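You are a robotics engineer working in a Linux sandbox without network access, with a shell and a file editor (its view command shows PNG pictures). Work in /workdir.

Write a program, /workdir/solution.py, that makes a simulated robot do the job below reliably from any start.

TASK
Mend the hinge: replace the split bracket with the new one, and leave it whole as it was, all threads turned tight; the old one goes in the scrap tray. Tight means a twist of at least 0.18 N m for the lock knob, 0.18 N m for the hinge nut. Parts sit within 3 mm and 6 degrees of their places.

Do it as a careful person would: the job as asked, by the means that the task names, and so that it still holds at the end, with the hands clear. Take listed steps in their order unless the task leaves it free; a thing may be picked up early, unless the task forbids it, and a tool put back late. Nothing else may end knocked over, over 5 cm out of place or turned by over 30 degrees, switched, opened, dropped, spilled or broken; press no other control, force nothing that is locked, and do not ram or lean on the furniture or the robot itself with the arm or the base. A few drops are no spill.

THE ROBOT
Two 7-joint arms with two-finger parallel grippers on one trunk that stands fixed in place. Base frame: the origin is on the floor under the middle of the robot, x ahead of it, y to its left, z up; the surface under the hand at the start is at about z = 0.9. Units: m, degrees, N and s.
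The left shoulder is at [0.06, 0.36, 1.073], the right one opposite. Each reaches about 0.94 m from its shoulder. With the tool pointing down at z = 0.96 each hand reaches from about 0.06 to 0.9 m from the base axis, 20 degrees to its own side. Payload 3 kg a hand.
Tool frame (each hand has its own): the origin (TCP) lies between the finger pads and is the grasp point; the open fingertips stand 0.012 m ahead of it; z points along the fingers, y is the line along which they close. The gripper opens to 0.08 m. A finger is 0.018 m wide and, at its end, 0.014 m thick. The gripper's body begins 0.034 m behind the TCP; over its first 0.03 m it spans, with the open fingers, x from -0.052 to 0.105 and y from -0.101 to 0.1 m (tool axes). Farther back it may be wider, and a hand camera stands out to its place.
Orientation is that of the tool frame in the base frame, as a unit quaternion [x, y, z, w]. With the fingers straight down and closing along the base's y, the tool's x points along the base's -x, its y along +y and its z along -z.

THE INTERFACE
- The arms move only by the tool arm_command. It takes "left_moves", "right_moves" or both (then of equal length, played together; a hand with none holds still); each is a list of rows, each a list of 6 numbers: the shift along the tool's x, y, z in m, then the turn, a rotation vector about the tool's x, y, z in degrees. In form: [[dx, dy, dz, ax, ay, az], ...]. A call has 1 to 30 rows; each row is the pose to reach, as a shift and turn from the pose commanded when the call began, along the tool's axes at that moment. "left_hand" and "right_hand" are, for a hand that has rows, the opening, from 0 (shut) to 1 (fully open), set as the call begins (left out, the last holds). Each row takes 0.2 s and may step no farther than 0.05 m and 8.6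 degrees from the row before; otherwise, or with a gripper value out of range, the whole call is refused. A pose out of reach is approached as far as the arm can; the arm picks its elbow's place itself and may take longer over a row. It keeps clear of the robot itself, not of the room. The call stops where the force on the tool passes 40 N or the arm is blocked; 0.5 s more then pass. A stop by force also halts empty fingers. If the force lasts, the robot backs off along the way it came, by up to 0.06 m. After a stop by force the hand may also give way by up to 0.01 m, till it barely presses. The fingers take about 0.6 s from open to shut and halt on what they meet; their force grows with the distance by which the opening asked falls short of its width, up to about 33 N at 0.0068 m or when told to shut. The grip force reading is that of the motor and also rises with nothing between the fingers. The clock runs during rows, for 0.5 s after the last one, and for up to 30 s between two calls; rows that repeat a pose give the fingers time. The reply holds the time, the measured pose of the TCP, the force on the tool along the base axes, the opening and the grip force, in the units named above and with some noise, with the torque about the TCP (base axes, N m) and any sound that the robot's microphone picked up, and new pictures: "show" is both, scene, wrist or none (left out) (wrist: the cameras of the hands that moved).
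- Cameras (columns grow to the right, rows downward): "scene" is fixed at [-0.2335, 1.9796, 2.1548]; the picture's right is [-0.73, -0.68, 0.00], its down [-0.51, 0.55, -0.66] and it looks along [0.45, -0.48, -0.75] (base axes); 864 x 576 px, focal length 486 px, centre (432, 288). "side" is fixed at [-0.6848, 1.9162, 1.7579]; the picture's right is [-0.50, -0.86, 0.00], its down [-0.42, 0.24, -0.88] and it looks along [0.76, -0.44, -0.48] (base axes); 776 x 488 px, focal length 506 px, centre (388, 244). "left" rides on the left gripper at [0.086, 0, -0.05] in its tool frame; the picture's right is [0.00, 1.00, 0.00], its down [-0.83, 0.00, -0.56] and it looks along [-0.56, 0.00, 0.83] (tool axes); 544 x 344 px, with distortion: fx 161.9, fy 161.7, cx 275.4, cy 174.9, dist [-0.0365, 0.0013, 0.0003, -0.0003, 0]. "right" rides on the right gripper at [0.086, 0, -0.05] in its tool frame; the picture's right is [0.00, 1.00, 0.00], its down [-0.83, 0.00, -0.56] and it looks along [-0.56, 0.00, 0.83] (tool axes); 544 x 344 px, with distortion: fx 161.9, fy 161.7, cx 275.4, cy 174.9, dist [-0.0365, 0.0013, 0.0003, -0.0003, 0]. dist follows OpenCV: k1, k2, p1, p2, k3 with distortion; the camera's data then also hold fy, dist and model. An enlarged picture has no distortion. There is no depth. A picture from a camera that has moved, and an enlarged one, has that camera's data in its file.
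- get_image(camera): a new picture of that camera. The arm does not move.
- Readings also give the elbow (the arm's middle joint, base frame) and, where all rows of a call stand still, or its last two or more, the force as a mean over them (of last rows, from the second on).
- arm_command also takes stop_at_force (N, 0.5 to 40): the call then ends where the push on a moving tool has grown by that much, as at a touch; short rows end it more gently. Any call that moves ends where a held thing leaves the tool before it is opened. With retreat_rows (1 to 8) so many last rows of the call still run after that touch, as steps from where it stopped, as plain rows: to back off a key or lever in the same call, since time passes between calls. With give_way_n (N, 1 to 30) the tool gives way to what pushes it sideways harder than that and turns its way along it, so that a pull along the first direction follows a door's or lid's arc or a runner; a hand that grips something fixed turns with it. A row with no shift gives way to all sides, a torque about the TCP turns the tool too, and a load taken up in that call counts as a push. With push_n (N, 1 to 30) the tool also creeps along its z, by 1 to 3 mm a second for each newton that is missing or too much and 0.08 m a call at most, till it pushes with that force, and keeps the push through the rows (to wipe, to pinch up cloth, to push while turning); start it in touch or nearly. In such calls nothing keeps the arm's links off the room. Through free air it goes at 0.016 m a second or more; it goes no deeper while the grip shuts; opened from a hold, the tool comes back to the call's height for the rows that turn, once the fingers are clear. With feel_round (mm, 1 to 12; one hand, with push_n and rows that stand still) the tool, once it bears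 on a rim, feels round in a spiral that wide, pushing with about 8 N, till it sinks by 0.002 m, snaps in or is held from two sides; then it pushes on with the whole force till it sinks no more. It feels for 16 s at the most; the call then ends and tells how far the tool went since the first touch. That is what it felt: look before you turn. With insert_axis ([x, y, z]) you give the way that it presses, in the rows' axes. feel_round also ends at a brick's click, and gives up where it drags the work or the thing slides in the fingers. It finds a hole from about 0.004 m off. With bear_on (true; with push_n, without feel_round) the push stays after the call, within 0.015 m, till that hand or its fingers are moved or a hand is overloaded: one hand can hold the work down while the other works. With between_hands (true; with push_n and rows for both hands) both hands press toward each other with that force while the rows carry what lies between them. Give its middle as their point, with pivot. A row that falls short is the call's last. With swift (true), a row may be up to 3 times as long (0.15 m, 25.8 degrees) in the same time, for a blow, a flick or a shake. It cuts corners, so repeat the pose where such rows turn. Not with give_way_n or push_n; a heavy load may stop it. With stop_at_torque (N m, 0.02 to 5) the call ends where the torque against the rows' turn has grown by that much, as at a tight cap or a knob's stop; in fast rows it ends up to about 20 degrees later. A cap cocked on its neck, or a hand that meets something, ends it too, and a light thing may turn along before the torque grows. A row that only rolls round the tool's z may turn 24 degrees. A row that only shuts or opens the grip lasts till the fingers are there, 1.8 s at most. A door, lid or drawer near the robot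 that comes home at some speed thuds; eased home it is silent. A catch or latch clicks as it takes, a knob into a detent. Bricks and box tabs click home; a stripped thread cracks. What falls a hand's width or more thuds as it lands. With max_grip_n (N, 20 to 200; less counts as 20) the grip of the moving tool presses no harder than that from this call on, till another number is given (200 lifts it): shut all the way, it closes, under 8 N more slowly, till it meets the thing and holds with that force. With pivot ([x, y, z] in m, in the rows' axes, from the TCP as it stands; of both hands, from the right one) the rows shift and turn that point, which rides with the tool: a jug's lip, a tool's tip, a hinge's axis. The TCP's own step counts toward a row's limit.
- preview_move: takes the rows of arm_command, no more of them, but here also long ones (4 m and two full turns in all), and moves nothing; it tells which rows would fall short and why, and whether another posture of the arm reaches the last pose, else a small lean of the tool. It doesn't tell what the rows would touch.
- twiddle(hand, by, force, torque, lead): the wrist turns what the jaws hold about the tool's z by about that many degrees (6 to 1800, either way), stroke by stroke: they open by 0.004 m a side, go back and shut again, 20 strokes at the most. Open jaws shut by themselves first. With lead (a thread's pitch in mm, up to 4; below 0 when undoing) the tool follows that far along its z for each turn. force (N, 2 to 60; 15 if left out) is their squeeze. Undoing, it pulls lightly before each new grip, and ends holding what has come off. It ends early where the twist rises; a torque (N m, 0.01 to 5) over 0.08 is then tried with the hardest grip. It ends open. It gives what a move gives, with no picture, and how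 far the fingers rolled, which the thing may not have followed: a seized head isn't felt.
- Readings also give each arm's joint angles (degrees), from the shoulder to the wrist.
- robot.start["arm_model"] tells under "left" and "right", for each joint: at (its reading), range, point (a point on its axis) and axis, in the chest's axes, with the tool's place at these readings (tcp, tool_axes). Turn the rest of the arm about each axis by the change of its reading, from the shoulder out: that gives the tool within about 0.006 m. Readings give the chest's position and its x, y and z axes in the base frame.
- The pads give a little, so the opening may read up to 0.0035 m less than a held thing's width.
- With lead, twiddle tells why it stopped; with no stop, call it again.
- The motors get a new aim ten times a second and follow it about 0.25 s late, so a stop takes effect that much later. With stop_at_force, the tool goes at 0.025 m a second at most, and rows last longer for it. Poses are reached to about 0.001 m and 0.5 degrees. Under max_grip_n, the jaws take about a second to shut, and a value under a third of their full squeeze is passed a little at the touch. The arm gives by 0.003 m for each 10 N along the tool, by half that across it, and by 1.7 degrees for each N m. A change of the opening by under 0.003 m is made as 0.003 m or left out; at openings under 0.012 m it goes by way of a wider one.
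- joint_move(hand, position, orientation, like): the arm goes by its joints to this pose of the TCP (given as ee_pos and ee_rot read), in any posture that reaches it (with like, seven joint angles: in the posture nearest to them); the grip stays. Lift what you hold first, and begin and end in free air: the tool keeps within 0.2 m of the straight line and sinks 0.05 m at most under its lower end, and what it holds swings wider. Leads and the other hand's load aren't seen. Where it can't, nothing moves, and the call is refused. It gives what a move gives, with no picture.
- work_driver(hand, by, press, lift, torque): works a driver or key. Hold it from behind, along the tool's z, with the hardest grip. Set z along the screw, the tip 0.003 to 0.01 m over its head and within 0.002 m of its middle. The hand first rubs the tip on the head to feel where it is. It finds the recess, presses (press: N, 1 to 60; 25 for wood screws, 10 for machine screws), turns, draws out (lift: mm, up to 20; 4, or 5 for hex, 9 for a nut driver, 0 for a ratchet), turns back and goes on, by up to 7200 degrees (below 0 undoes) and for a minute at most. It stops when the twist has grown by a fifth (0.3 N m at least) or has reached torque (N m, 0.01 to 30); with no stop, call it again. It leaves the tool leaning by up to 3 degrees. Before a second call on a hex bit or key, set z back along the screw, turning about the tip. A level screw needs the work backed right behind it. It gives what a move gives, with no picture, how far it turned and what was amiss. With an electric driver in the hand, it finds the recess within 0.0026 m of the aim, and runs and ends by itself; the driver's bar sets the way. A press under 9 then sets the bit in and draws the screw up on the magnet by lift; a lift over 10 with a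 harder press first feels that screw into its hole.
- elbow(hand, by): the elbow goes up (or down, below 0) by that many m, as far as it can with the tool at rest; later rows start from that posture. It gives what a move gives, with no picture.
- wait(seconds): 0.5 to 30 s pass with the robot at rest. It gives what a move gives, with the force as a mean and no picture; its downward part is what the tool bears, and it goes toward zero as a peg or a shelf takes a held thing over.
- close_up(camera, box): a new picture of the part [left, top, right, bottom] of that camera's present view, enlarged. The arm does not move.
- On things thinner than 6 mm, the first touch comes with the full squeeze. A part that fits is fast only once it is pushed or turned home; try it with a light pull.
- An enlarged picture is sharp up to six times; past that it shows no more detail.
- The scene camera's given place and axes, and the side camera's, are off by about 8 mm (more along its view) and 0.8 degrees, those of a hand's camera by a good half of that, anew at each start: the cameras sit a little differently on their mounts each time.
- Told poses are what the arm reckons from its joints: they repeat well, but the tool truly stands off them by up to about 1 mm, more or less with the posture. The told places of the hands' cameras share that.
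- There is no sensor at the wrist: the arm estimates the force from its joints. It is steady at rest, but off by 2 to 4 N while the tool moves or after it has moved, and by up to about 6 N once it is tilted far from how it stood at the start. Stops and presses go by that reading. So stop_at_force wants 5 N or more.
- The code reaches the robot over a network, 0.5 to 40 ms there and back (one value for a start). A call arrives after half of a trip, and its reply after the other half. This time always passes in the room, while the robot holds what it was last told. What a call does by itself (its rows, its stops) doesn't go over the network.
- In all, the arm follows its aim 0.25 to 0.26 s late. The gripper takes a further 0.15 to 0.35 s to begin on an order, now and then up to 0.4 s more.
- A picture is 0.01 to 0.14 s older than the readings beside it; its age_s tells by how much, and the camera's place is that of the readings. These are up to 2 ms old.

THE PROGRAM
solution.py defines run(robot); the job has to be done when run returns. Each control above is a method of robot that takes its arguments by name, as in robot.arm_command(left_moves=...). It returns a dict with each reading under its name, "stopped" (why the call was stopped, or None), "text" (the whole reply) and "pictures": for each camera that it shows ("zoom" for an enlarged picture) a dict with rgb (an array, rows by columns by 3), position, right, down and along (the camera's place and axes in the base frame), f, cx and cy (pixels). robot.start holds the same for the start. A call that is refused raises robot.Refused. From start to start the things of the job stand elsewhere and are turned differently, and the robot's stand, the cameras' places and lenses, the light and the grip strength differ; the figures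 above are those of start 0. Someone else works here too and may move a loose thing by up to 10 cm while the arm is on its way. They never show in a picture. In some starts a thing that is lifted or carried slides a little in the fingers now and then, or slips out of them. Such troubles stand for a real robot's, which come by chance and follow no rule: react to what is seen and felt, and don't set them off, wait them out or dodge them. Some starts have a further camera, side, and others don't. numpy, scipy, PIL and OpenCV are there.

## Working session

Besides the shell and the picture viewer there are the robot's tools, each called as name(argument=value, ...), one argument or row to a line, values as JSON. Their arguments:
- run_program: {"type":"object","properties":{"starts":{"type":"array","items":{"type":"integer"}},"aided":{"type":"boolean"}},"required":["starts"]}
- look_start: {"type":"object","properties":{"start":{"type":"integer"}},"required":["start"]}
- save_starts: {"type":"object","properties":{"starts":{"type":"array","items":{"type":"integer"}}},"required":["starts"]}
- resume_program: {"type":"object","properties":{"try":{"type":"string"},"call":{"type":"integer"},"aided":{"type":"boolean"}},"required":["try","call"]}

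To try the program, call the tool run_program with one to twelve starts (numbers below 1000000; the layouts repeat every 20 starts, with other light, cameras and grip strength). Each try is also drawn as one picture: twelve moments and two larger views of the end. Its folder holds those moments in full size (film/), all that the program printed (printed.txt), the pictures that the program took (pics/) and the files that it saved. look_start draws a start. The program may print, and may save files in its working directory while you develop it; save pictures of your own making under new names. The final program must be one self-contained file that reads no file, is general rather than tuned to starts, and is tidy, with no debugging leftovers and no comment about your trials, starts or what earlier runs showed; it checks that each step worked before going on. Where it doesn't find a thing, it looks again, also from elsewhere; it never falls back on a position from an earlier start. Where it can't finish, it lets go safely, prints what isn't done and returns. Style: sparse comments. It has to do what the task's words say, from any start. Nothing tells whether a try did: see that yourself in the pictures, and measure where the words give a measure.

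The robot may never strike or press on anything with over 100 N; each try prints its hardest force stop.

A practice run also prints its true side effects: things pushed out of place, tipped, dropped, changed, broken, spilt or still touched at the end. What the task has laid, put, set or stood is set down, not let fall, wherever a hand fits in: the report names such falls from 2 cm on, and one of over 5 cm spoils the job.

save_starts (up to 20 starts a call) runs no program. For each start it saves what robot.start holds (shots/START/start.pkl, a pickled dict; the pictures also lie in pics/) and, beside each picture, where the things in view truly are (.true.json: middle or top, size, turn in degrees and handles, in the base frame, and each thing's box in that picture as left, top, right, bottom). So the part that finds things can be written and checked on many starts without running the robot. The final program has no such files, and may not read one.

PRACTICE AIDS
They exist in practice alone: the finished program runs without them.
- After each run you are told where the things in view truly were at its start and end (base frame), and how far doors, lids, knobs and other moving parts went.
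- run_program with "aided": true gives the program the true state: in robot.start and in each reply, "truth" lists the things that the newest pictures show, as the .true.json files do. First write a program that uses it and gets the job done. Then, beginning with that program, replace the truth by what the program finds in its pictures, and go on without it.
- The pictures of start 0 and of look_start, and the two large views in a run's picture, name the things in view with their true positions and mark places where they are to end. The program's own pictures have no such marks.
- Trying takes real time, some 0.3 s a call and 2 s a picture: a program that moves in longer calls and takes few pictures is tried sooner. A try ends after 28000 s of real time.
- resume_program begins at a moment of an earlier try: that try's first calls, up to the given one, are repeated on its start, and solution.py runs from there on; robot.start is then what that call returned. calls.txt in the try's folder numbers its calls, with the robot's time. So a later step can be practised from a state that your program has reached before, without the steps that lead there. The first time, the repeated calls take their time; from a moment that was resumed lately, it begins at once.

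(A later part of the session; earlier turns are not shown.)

run_program(
  starts=[200,201,202,203,204,205,206,207,208,209],
)

```text
start 200: the program ran to its end; ended at 939 s after 601 calls; force stops 1, the hardest at 40 N; side effects: none; picture: runs/017_start200/film.png
truly, at the start (base frame, m): bracket middle [0.543, 0.31, 0.914], turned -132.0 degrees; spacer block middle [0.605, 0.047, 0.959], turned -90.0 degrees; handle arm middle [0.605, -0.114, 0.963], turned -90.0 degrees; hinge cheek middle [0.605, 0.014, 0.974], turned -90.0 degrees; lock knob middle [0.605, -0.042, 0.99], turned -90.0 degrees; hinge nut middle [0.605, 0.018, 0.986], turned -90.0 degrees; hinge nut middle [0.605, 0.076, 0.986], turned -90.0 degrees; split bracket middle [0.605, 0.037, 0.934], turned -90.0 degrees; hinge scrap top [0.54, -0.39, 0.904], turned -90.0 degrees; scrap tray middle [0.54, -0.39, 0.915], turned -90.0 degrees; cracked cart bracket middle [0.78, 0.251, 0.919], turned -82.0 degrees; hinge stand middle [0.605, 0.015, 0.943], turned -90.0 degrees; burred long bolt middle [0.78, 0.44, 0.906], turned 5.0 degrees; centre punch middle [0.748, 0.5, 0.906], turned -10.0 degrees; sanding block middle [0.77, -0.3, 0.915], turned -10.0 degrees
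truly, at the end (base frame, m): bracket middle [0.605, 0.037, 0.934], turned -90.0 degrees; friction ring middle [0.605, -0.04, 0.952], turned -90.0 degrees; spacer block middle [0.606, 0.047, 0.959], turned -90.0 degrees; handle arm middle [0.605, -0.114, 0.963], turned -90.0 degrees; hinge cheek middle [0.605, 0.014, 0.974], turned -90.0 degrees; lock knob middle [0.606, -0.04, 0.989], turned -9.0 degrees; hinge nut middle [0.605, 0.018, 0.986], turned 5.0 degrees; hinge nut middle [0.605, 0.076, 0.986], turned -4.0 degrees; split bracket middle [0.542, -0.392, 0.918], turned -90.0 degrees; hinge scrap top [0.54, -0.39, 0.904], turned -90.0 degrees; vice screw bar middle [0.362, 0.775, 0.952], turned to 0.0 degrees (shut 0.0, open 200.0); vice jaw middle [0.473, 0.775, 0.977], slid to 0.0 (shut 0.0, open 0.08); scrap tray middle [0.54, -0.39, 0.915], turned -90.0 degrees
truly, parts that move: vice screw bar turns from 0 (shut) to 200 (open) degrees: 0 at the start, 0 to 0 on the way, 0 at the end; vice jaw slides from 0 (shut) to 80 (open) mm: 0 at the start, 0 to 0 on the way, 0 at the end
The hinge is mended and the split bracket lies in the scrap tray.

start 201: the program ran to its end; ended at 980 s after 632 calls; force stops 0; side effects: none; picture: runs/017_start201/film.png
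truly, at the start (base frame, m): bracket middle [0.522, 0.402, 0.914], turned 26.0 degrees; spacer block middle [0.605, 0.047, 0.959], turned -90.0 degrees; handle arm middle [0.605, -0.114, 0.963], turned -90.0 degrees; hinge cheek middle [0.605, 0.014, 0.974], turned -90.0 degrees; lock knob middle [0.605, -0.042, 0.99], turned -90.0 degrees; hinge nut middle [0.605, 0.018, 0.986], turned -90.0 degrees; hinge nut middle [0.605, 0.076, 0.986], turned -90.0 degrees; split bracket middle [0.605, 0.037, 0.934], turned -90.0 degrees; hinge scrap top [0.54, -0.39, 0.904], turned -90.0 degrees; scrap tray middle [0.54, -0.39, 0.915], turned -90.0 degrees; sanding block middle [0.77, -0.3, 0.915], turned -10.0 degrees; black filler strip middle [0.8, -0.196, 0.907], turned 9.0 degrees; black filler strip middle [0.8, -0.174, 0.907], turned 6.0 degrees; black filler strip middle [0.8, -0.152, 0.907], turned 3.0 degrees; pale plywood board middle [0.8, -0.163, 0.903], turned -90.0 degrees; hinge stand middle [0.605, 0.015, 0.943], turned -90.0 degrees
truly, at the end (base frame, m): bracket middle [0.605, 0.038, 0.934], turned -90.0 degrees; friction ring middle [0.605, -0.039, 0.952], turned -90.0 degrees; spacer block middle [0.605, 0.048, 0.959], turned -90.0 degrees; handle arm middle [0.604, -0.113, 0.963], turned -90.0 degrees; hinge cheek middle [0.604, 0.014, 0.974], turned -90.0 degrees; lock knob middle [0.606, -0.039, 0.989], turned 25.0 degrees; hinge nut middle [0.605, 0.018, 0.986], turned -7.0 degrees; hinge nut middle [0.605, 0.076, 0.986], turned 6.0 degrees; split bracket middle [0.541, -0.391, 0.918], turned -89.0 degrees; hinge scrap top [0.54, -0.39, 0.904], turned -90.0 degrees; vice screw bar middle [0.362, 0.775, 0.952], turned to 0.0 degrees (shut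 0.0, open 200.0); vice jaw middle [0.473, 0.775, 0.977], slid to 0.0 (shut 0.0, open 0.08); scrap tray middle [0.54, -0.39, 0.915], turned -90.0 degrees
truly, parts that move: vice screw bar turns from 0 (shut) to 200 (open) degrees: 0 at the start, 0 to 0 on the way, 0 at the end; vice jaw slides from 0 (shut) to 80 (open) mm: 0 at the start, 0 to 0 on the way, 0 at the end
The hinge is mended and the split bracket lies in the scrap tray.

start 202: the program ran to its end; ended at 979 s after 621 calls; force stops 0; side effects: none; picture: runs/017_start202/film.png
truly, at the start (base frame, m): bracket middle [0.498, 0.278, 0.914], turned 100.0 degrees; spacer block middle [0.605, -0.003, 0.959], turned -90.0 degrees; handle arm middle [0.605, -0.163, 0.963], turned -90.0 degrees; hinge cheek middle [0.605, -0.036, 0.974], turned -90.0 degrees; lock knob middle [0.605, -0.091, 0.99], turned -90.0 degrees; hinge nut middle [0.605, -0.032, 0.986], turned -90.0 degrees; hinge nut middle [0.605, 0.026, 0.986], turned -90.0 degrees; split bracket middle [0.605, -0.013, 0.934], turned -90.0 degrees; hinge scrap top [0.54, -0.44, 0.904], turned -90.0 degrees; scrap tray middle [0.54, -0.44, 0.915], turned -90.0 degrees; cracked cart bracket middle [0.78, 0.201, 0.919], turned -82.0 degrees; sanding block middle [0.77, -0.35, 0.915], turned -10.0 degrees; black filler strip middle [0.8, -0.246, 0.907], turned 9.0 degrees; black filler strip middle [0.8, -0.224, 0.907], turned 6.0 degrees; hinge stand middle [0.605, -0.035, 0.943], turned -90.0 degrees; black filler strip middle [0.8, -0.202, 0.907], turned 3.0 degrees
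truly, at the end (base frame, m): bracket middle [0.605, -0.013, 0.934], turned -90.0 degrees; friction ring middle [0.605, -0.09, 0.952], turned -91.0 degrees; spacer block middle [0.605, -0.002, 0.959], turned -90.0 degrees; handle arm middle [0.604, -0.164, 0.963], turned -90.0 degrees; hinge cheek middle [0.605, -0.036, 0.974], turned -90.0 degrees; lock knob middle [0.606, -0.089, 0.989], turned 20.0 degrees; hinge nut middle [0.605, -0.032, 0.986], turned -59.0 degrees; hinge nut middle [0.605, 0.026, 0.986], turned -12.0 degrees; split bracket middle [0.542, -0.441, 0.918], turned -90.0 degrees; hinge scrap top [0.54, -0.44, 0.904], turned -90.0 degrees; vice screw bar middle [0.362, 0.725, 0.952], turned to 0.0 degrees (shut 0.0, open 200.0); vice jaw middle [0.473, 0.725, 0.977], slid to 0.0 (shut 0.0, open 0.08); scrap tray middle [0.54, -0.44, 0.915], turned -90.0 degrees
truly, parts that move: vice screw bar turns from 0 (shut) to 200 (open) degrees: 0 at the start, 0 to 0 on the way, 0 at the end; vice jaw slides from 0 (shut) to 80 (open) mm: 0 at the start, 0 to 0 on the way, 0 at the end; welder switch turns from -25 (shut) to 25 (open) degrees: -25 at the start, -25 to -25 on the way, -25 at the end
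The hinge is mended and the split bracket lies in the scrap tray.

start 203: the program ran to its end; ended at 1005 s after 659 calls; force stops 0; side effects: none; picture: runs/017_start203/film.png
truly, at the start (base frame, m): bracket middle [0.36, 0.39, 0.914], turned 136.0 degrees; spacer block middle [0.455, 0.097, 0.959], turned -90.0 degrees; handle arm middle [0.455, -0.064, 0.963], turned -90.0 degrees; hinge cheek middle [0.455, 0.064, 0.974], turned -90.0 degrees; lock knob middle [0.455, 0.008, 0.99], turned -90.0 degrees; hinge nut middle [0.455, 0.068, 0.986], turned -90.0 degrees; hinge nut middle [0.455, 0.126, 0.986], turned -90.0 degrees; split bracket middle [0.455, 0.087, 0.934], turned -90.0 degrees; hinge scrap top [0.39, -0.34, 0.904], turned -90.0 degrees; black filler strip middle [0.65, -0.146, 0.907], turned 9.0 degrees; black filler strip middle [0.65, -0.124, 0.907], turned 6.0 degrees; sanding block middle [0.62, -0.25, 0.915], turned -10.0 degrees; black filler strip middle [0.65, -0.102, 0.907], turned 3.0 degrees; pale plywood board middle [0.65, -0.113, 0.903], turned -90.0 degrees; black filler strip middle [0.65, -0.08, 0.907], turned 0.0 degrees; welded cart cover middle [0.82, -0.28, 0.911], turned -85.0 degrees
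truly, at the end (base frame, m): bracket middle [0.454, 0.087, 0.934], turned -90.0 degrees; friction ring middle [0.455, 0.01, 0.952], turned -89.0 degrees; spacer block middle [0.455, 0.097, 0.959], turned -90.0 degrees; handle arm middle [0.455, -0.064, 0.963], turned -90.0 degrees; hinge cheek middle [0.455, 0.063, 0.974], turned -90.0 degrees; lock knob middle [0.456, 0.011, 0.989], turned 24.0 degrees; hinge nut middle [0.455, 0.068, 0.986], turned -78.0 degrees; hinge nut middle [0.455, 0.126, 0.986], turned -12.0 degrees; split bracket middle [0.389, -0.341, 0.918], turned -90.0 degrees; hinge scrap top [0.39, -0.34, 0.904], turned -90.0 degrees; scrap tray middle [0.39, -0.34, 0.915], turned -90.0 degrees; centre punch middle [0.598, 0.55, 0.906], turned -10.0 degrees; vice jaw middle [0.323, 0.825, 0.977], slid to 0.0 (shut 0.0, open 0.08); burred long bolt middle [0.63, 0.49, 0.906], turned 5.0 degrees; vice screw bar middle [0.212, 0.825, 0.952], turned to 0.0 degrees (shut 0.0, open 200.0); cracked cart bracket middle [0.63, 0.301, 0.919], turned -82.0 degrees
truly, parts that move: vice jaw slides from 0 (shut) to 80 (open) mm: 0 at the start, 0 to 0 on the way, 0 at the end; vice screw bar turns from 0 (shut) to 200 (open) degrees: 0 at the start, 0 to 0 on the way, 0 at the end
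The hinge is mended and the split bracket lies in the scrap tray.

start 204: the program ran to its end; ended at 961 s after 600 calls; force stops 0; side effects: none; picture: runs/017_start204/film.png
truly, at the start (base frame, m): bracket middle [0.565, 0.256, 0.914], turned 103.0 degrees; spacer block middle [0.505, 0.047, 0.959], turned -90.0 degrees; handle arm middle [0.505, -0.113, 0.963], turned -90.0 degrees; hinge cheek middle [0.505, 0.014, 0.974], turned -90.0 degrees; lock knob middle [0.505, -0.041, 0.99], turned -90.0 degrees; hinge nut middle [0.505, 0.018, 0.986], turned -90.0 degrees; hinge nut middle [0.505, 0.076, 0.986], turned -90.0 degrees; split bracket middle [0.505, 0.037, 0.934], turned -90.0 degrees; hinge scrap top [0.44, -0.39, 0.904], turned -90.0 degrees; scrap tray middle [0.44, -0.39, 0.915], turned -90.0 degrees; sanding block middle [0.67, -0.3, 0.915], turned -10.0 degrees; black filler strip middle [0.7, -0.196, 0.907], turned 9.0 degrees; black filler strip middle [0.7, -0.174, 0.907], turned 6.0 degrees; cracked cart bracket middle [0.68, 0.251, 0.919], turned -82.0 degrees; black filler strip middle [0.7, -0.152, 0.907], turned 3.0 degrees; pale plywood board middle [0.7, -0.163, 0.903], turned -90.0 degrees
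truly, at the end (base frame, m): bracket middle [0.505, 0.037, 0.934], turned -90.0 degrees; friction ring middle [0.505, -0.04, 0.952], turned -89.0 degrees; spacer block middle [0.505, 0.046, 0.959], turned -91.0 degrees; handle arm middle [0.505, -0.114, 0.963], turned -90.0 degrees; hinge cheek middle [0.505, 0.013, 0.974], turned -90.0 degrees; lock knob middle [0.504, -0.041, 0.989], turned -124.0 degrees; hinge nut middle [0.505, 0.018, 0.986], turned -51.0 degrees; hinge nut middle [0.505, 0.076, 0.986], turned -10.0 degrees; split bracket middle [0.441, -0.392, 0.918], turned -90.0 degrees; hinge scrap top [0.44, -0.39, 0.904], turned -90.0 degrees; scrap tray middle [0.44, -0.39, 0.915], turned -90.0 degrees; vice jaw middle [0.373, 0.775, 0.977], slid to 0.0 (shut 0.0, open 0.08); vice screw bar middle [0.262, 0.775, 0.952], turned to 0.0 degrees (shut 0.0, open 200.0); centre punch middle [0.648, 0.5, 0.906], turned -10.0 degrees; burred long bolt middle [0.68, 0.44, 0.906], turned 5.0 degrees
truly, parts that move: vice jaw slides from 0 (shut) to 80 (open) mm: 0 at the start, 0 to 0 on the way, 0 at the end; vice screw bar turns from 0 (shut) to 200 (open) degrees: 0 at the start, 0 to 0 on the way, 0 at the end; welder switch turns from -25 (shut) to 25 (open) degrees: -25 at the start, -25 to -25 on the way, -25 at the end
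The hinge is mended and the split bracket lies in the scrap tray.

start 205: the program ran to its end; ended at 1041 s after 669 calls; force stops 0; side effects: none; picture: runs/017_start205/film.png
truly, at the start (base frame, m): bracket middle [0.681, -0.117, 0.914], turned 83.0 degrees; spacer block middle [0.605, -0.003, 0.959], turned -90.0 degrees; handle arm middle [0.605, -0.163, 0.963], turned -90.0 degrees; hinge cheek middle [0.605, -0.036, 0.974], turned -90.0 degrees; lock knob middle [0.605, -0.091, 0.99], turned -90.0 degrees; hinge nut middle [0.605, -0.032, 0.986], turned -90.0 degrees; hinge nut middle [0.605, 0.026, 0.986], turned -90.0 degrees; split bracket middle [0.605, -0.013, 0.934], turned -90.0 degrees; hinge scrap top [0.54, -0.44, 0.904], turned -90.0 degrees; hinge stand middle [0.605, -0.035, 0.943], turned -90.0 degrees; scrap tray middle [0.54, -0.44, 0.915], turned -90.0 degrees; cracked cart bracket middle [0.78, 0.201, 0.919], turned -82.0 degrees
truly, at the end (base frame, m): bracket middle [0.605, -0.012, 0.934], turned -90.0 degrees; friction ring middle [0.605, -0.089, 0.952], turned -90.0 degrees; spacer block middle [0.605, -0.002, 0.959], turned -90.0 degrees; handle arm middle [0.604, -0.163, 0.963], turned -90.0 degrees; hinge cheek middle [0.605, -0.036, 0.974], turned -90.0 degrees; lock knob middle [0.603, -0.09, 0.989], turned 166.0 degrees; hinge nut middle [0.605, -0.032, 0.986], turned 78.0 degrees; hinge nut middle [0.605, 0.026, 0.986], turned 9.0 degrees; split bracket middle [0.54, -0.44, 0.918], turned -90.0 degrees; hinge scrap top [0.54, -0.44, 0.904], turned -90.0 degrees; vice screw bar middle [0.362, 0.725, 0.952], turned to 0.0 degrees (shut 0.0, open 200.0); vice jaw middle [0.473, 0.725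, 0.977], slid to 0.0 (shut 0.0, open 0.08); scrap tray middle [0.54, -0.44, 0.915], turned -90.0 degrees
truly, parts that move: vice screw bar turns from 0 (shut) to 200 (open) degrees: 0 at the start, 0 to 0 on the way, 0 at the end; vice jaw slides from 0 (shut) to 80 (open) mm: 0 at the start, 0 to 0 on the way, 0 at the end
The hinge is mended and the split bracket lies in the scrap tray.

start 206: the program ran to its end; ended at 1038 s after 657 calls; force stops 0; side effects: none; picture: runs/017_start206/film.png
truly, at the start (base frame, m): bracket middle [0.572, 0.289, 0.914], turned -144.0 degrees; spacer block middle [0.555, 0.047, 0.959], turned -90.0 degrees; handle arm middle [0.555, -0.114, 0.963], turned -90.0 degrees; hinge cheek middle [0.555, 0.014, 0.974], turned -90.0 degrees; lock knob middle [0.555, -0.042, 0.99], turned -90.0 degrees; hinge nut middle [0.555, 0.018, 0.986], turned -90.0 degrees; hinge nut middle [0.555, 0.076, 0.986], turned -90.0 degrees; split bracket middle [0.555, 0.037, 0.934], turned -90.0 degrees; hinge scrap top [0.49, -0.39, 0.904], turned -90.0 degrees; sanding block middle [0.72, -0.3, 0.915], turned -10.0 degrees; black filler strip middle [0.75, -0.196, 0.907], turned 9.0 degrees; black filler strip middle [0.75, -0.174, 0.907], turned 6.0 degrees; black filler strip middle [0.75, -0.152, 0.907], turned 3.0 degrees; pale plywood board middle [0.75, -0.163, 0.903], turned -90.0 degrees; cracked cart bracket middle [0.73, 0.251, 0.919], turned -82.0 degrees; black filler strip middle [0.75, -0.13, 0.907], turned 0.0 degrees
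truly, at the end (base frame, m): bracket middle [0.555, 0.037, 0.934], turned -90.0 degrees; friction ring middle [0.555, -0.04, 0.952], turned -90.0 degrees; spacer block middle [0.555, 0.047, 0.959], turned -90.0 degrees; handle arm middle [0.555, -0.114, 0.963], turned -90.0 degrees; hinge cheek middle [0.555, 0.014, 0.974], turned -90.0 degrees; lock knob middle [0.554, -0.041, 0.989], turned -120.0 degrees; hinge nut middle [0.555, 0.018, 0.986], turned 17.0 degrees; hinge nut middle [0.555, 0.076, 0.986], turned 3.0 degrees; split bracket middle [0.492, -0.39, 0.918], turned -90.0 degrees; hinge scrap top [0.49, -0.39, 0.904], turned -90.0 degrees; vice jaw middle [0.423, 0.775, 0.977], slid to 0.0 (shut 0.0, open 0.08); scrap tray middle [0.49, -0.39, 0.915], turned -90.0 degrees; vice screw bar middle [0.312, 0.775, 0.952], turned to 0.0 degrees (shut 0.0, open 200.0); centre punch middle [0.698, 0.5, 0.906], turned -10.0 degrees
truly, parts that move: vice jaw slides from 0 (shut) to 80 (open) mm: 0 at the start, 0 to 0 on the way, 0 at the end; vice screw bar turns from 0 (shut) to 200 (open) degrees: 0 at the start, 0 to 0 on the way, 0 at the end; welder switch turns from -25 (shut) to 25 (open) degrees: -25 at the start, -25 to -25 on the way, -25 at the end
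The hinge is mended and the split bracket lies in the scrap tray.

start 207: the program ran to its end; ended at 1189 s after 756 calls; force stops 1, the hardest at 40 N; side effects: none; picture: runs/017_start207/film.png
truly, at the start (base frame, m): bracket middle [0.399, 0.338, 0.914], turned -88.0 degrees; spacer block middle [0.505, 0.097, 0.959], turned -90.0 degrees; handle arm middle [0.505, -0.064, 0.963], turned -90.0 degrees; hinge cheek middle [0.505, 0.064, 0.974], turned -90.0 degrees; lock knob middle [0.505, 0.008, 0.99], turned -90.0 degrees; hinge nut middle [0.505, 0.068, 0.986], turned -90.0 degrees; hinge nut middle [0.505, 0.126, 0.986], turned -90.0 degrees; split bracket middle [0.505, 0.087, 0.934], turned -90.0 degrees; hinge scrap top [0.44, -0.34, 0.904], turned -90.0 degrees; cracked cart bracket middle [0.68, 0.301, 0.919], turned -82.0 degrees; sanding block middle [0.67, -0.25, 0.915], turned -10.0 degrees; burred long bolt middle [0.68, 0.49, 0.906], turned 5.0 degrees; black filler strip middle [0.7, -0.146, 0.907], turned 9.0 degrees; black filler strip middle [0.7, -0.124, 0.907], turned 6.0 degrees; spring clamp middle [0.802, 0.428, 0.912], turned -90.0 degrees; black filler strip middle [0.7, -0.102, 0.907], turned 3.0 degrees
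truly, at the end (base frame, m): bracket middle [0.505, 0.087, 0.934], turned -90.0 degrees; friction ring middle [0.505, 0.01, 0.952], turned -90.0 degrees; spacer block middle [0.506, 0.097, 0.959], turned -90.0 degrees; handle arm middle [0.505, -0.064, 0.963], turned -90.0 degrees; hinge cheek middle [0.505, 0.064, 0.974], turned -90.0 degrees; lock knob middle [0.505, 0.008, 0.989], turned -84.0 degrees; hinge nut middle [0.505, 0.068, 0.986], turned -19.0 degrees; hinge nut middle [0.505, 0.126, 0.986], turned -12.0 degrees; split bracket middle [0.442, -0.339, 0.918], turned -90.0 degrees; hinge scrap top [0.44, -0.34, 0.904], turned -90.0 degrees; scrap tray middle [0.44, -0.34, 0.915], turned -90.0 degrees; vice jaw middle [0.373, 0.825, 0.977], slid to 0.0 (shut 0.0, open 0.08); vice screw bar middle [0.262, 0.825, 0.952], turned to 0.0 degrees (shut 0.0, open 200.0); centre punch middle [0.648, 0.55, 0.906], turned -10.0 degrees; burred long bolt middle [0.68, 0.49, 0.906], turned 5.0 degrees
truly, parts that move: vice jaw slides from 0 (shut) to 80 (open) mm: 0 at the start, 0 to 0 on the way, 0 at the end; vice screw bar turns from 0 (shut) to 200 (open) degrees: 0 at the start, 0 to 0 on the way, 0 at the end; welder switch turns from -25 (shut) to 25 (open) degrees: -25 at the start, -25 to -25 on the way, -25 at the end
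The hinge is mended and the split bracket lies in the scrap tray.

start 208: the program ran to its end; ended at 926 s after 592 calls; force stops 0; side effects: none; picture: runs/017_start208/film.png
truly, at the start (base frame, m): bracket middle [0.481, 0.404, 0.914], turned -33.0 degrees; spacer block middle [0.505, 0.097, 0.959], turned -90.0 degrees; handle arm middle [0.505, -0.064, 0.963], turned -90.0 degrees; hinge cheek middle [0.505, 0.064, 0.974], turned -90.0 degrees; lock knob middle [0.505, 0.008, 0.99], turned -90.0 degrees; hinge nut middle [0.505, 0.068, 0.986], turned -90.0 degrees; hinge nut middle [0.505, 0.126, 0.986], turned -90.0 degrees; split bracket middle [0.505, 0.087, 0.934], turned -90.0 degrees; hinge scrap top [0.44, -0.34, 0.904], turned -90.0 degrees; cracked cart bracket middle [0.68, 0.301, 0.919], turned -82.0 degrees; sanding block middle [0.67, -0.25, 0.915], turned -10.0 degrees; black filler strip middle [0.7, -0.146, 0.907], turned 9.0 degrees; black filler strip middle [0.7, -0.124, 0.907], turned 6.0 degrees; black filler strip middle [0.7, -0.102, 0.907], turned 3.0 degrees; pale plywood board middle [0.7, -0.113, 0.903], turned -90.0 degrees; black filler strip middle [0.7, -0.08, 0.907], turned 0.0 degrees
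truly, at the end (base frame, m): bracket middle [0.505, 0.087, 0.934], turned -90.0 degrees; friction ring middle [0.505, 0.009, 0.952], turned -90.0 degrees; spacer block middle [0.505, 0.097, 0.959], turned -90.0 degrees; handle arm middle [0.504, -0.063, 0.963], turned -90.0 degrees; hinge cheek middle [0.505, 0.063, 0.974], turned -90.0 degrees; lock knob middle [0.506, 0.011, 0.989], turned 26.0 degrees; hinge nut middle [0.505, 0.068, 0.986], turned -74.0 degrees; hinge nut middle [0.505, 0.126, 0.986], turned -11.0 degrees; split bracket middle [0.441, -0.341, 0.918], turned -90.0 degrees; hinge scrap top [0.44, -0.34, 0.904], turned -90.0 degrees; scrap tray middle [0.44, -0.34, 0.915], turned -90.0 degrees; vice jaw middle [0.373, 0.825, 0.977], slid to 0.0 (shut 0.0, open 0.08); vice screw bar middle [0.262, 0.825, 0.952], turned to 0.0 degrees (shut 0.0, open 200.0); centre punch middle [0.648, 0.55, 0.906], turned -10.0 degrees; burred long bolt middle [0.68, 0.49, 0.906], turned 5.0 degrees
truly, parts that move: vice jaw slides from 0 (shut) to 80 (open) mm: 0 at the start, 0 to 0 on the way, 0 at the end; vice screw bar turns from 0 (shut) to 200 (open) degrees: 0 at the start, 0 to 0 on the way, 0 at the end
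The hinge is mended and the split bracket lies in the scrap tray.

start 209: the program ran to its end; ended at 1022 s after 654 calls; force stops 0; side effects: none; picture: runs/017_start209/film.png
truly, at the start (base frame, m): bracket middle [0.382, 0.547, 0.914], turned -75.0 degrees; spacer block middle [0.455, 0.147, 0.959], turned -90.0 degrees; handle arm middle [0.455, -0.014, 0.963], turned -90.0 degrees; hinge cheek middle [0.455, 0.114, 0.974], turned -90.0 degrees; lock knob middle [0.455, 0.058, 0.99], turned -90.0 degrees; hinge nut middle [0.455, 0.118, 0.986], turned -90.0 degrees; hinge nut middle [0.455, 0.176, 0.986], turned -90.0 degrees; split bracket middle [0.455, 0.137, 0.934], turned -90.0 degrees; hinge scrap top [0.39, -0.29, 0.904], turned -90.0 degrees; black filler strip middle [0.65, -0.074, 0.907], turned 6.0 degrees; black filler strip middle [0.65, -0.096, 0.907], turned 9.0 degrees; black filler strip middle [0.65, -0.052, 0.907], turned 3.0 degrees; black filler strip middle [0.65, -0.03, 0.907], turned 0.0 degrees; pale plywood board middle [0.65, -0.063, 0.903], turned -90.0 degrees; sanding block middle [0.62, -0.2, 0.915], turned -10.0 degrees; welded cart cover middle [0.82, -0.23, 0.911], turned -85.0 degrees
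truly, at the end (base frame, m): bracket middle [0.455, 0.137, 0.934], turned -90.0 degrees; friction ring middle [0.455, 0.06, 0.952], turned -90.0 degrees; spacer block middle [0.455, 0.147, 0.959], turned -90.0 degrees; handle arm middle [0.454, -0.014, 0.963], turned -90.0 degrees; hinge cheek middle [0.455, 0.114, 0.974], turned -90.0 degrees; lock knob middle [0.456, 0.06, 0.989], turned -11.0 degrees; hinge nut middle [0.455, 0.118, 0.986], turned -55.0 degrees; hinge nut middle [0.455, 0.176, 0.986], turned -12.0 degrees; split bracket middle [0.395, -0.29, 0.918], turned -90.0 degrees; hinge scrap top [0.39, -0.29, 0.904], turned -90.0 degrees; scrap tray middle [0.39, -0.29, 0.915], turned -90.0 degrees; centre punch middle [0.598, 0.6, 0.906], turned -10.0 degrees; burred long bolt middle [0.63, 0.54, 0.906], turned 5.0 degrees; vice jaw middle [0.323, 0.875, 0.977], slid to 0.0 (shut 0.0, open 0.08); cracked cart bracket middle [0.63, 0.351, 0.919], turned -82.0 degrees
truly, parts that move: vice jaw slides from 0 (shut) to 80 (open) mm: 0 at the start, 0 to 0 on the way, 0 at the end; vice screw bar turns from 0 (shut) to 200 (open) degrees: 0 at the start, 0 to 0 on the way, 0 at the end
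The hinge is mended and the split bracket lies in the scrap tray.
```

```bash
cd /workdir; cmp solution.py final_v1.py && echo same; ls runs | grep 017; for d in runs/017_*; do echo $d $(wc -l < $d/calls.txt) slips=$(grep -c "left the tool" $d/calls.txt); cat $d/printed.txt | head -20; done; head -30 runs/017_start207/calls.txt
```

```text
same
017_start200
017_start201
017_start202
017_start203
017_start204
017_start205
017_start206
017_start207
017_start208
017_start209
runs/017_start200 601 slips=0
The hinge is mended and the split bracket lies in the scrap tray.
runs/017_start201 632 slips=0
The hinge is mended and the split bracket lies in the scrap tray.
runs/017_start202 621 slips=0
The hinge is mended and the split bracket lies in the scrap tray.
runs/017_start203 659 slips=0
The hinge is mended and the split bracket lies in the scrap tray.
runs/017_start204 600 slips=0
The hinge is mended and the split bracket lies in the scrap tray.
runs/017_start205 669 slips=0
The hinge is mended and the split bracket lies in the scrap tray.
runs/017_start206 657 slips=0
The hinge is mended and the split bracket lies in the scrap tray.
runs/017_start207 756 slips=0
The hinge is mended and the split bracket lies in the scrap tray.
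runs/017_start208 592 slips=0
The hinge is mended and the split bracket lies in the scrap tray.
runs/017_start209 654 slips=0
The hinge is mended and the split bracket lies in the scrap tray.
1 1.6 s arm_command
2 3.9 s arm_command
3 6.3 s arm_command
4 6.4 s close_up
5 8.1 s arm_command
6 8.1 s close_up
7 9.9 s arm_command
8 10.0 s close_up
9 11.8 s arm_command
10 11.9 s close_up
11 12.9 s arm_command
12 14.8 s arm_command
13 14.8 s close_up
14 17.1 s arm_command
15 17.2 s close_up
16 18.3 s arm_command
17 19.6 s arm_command
18 19.6 s close_up
19 21.3 s arm_command
20 21.3 s close_up
21 25.0 s arm_command
22 27.8 s arm_command
23 29.4 s arm_command
24 32.5 s arm_command
25 32.5 s close_up
26 34.2 s arm_command
27 34.2 s close_up
28 36.1 s arm_command
29 36.2 s close_up
30 38.0 s arm_command
```

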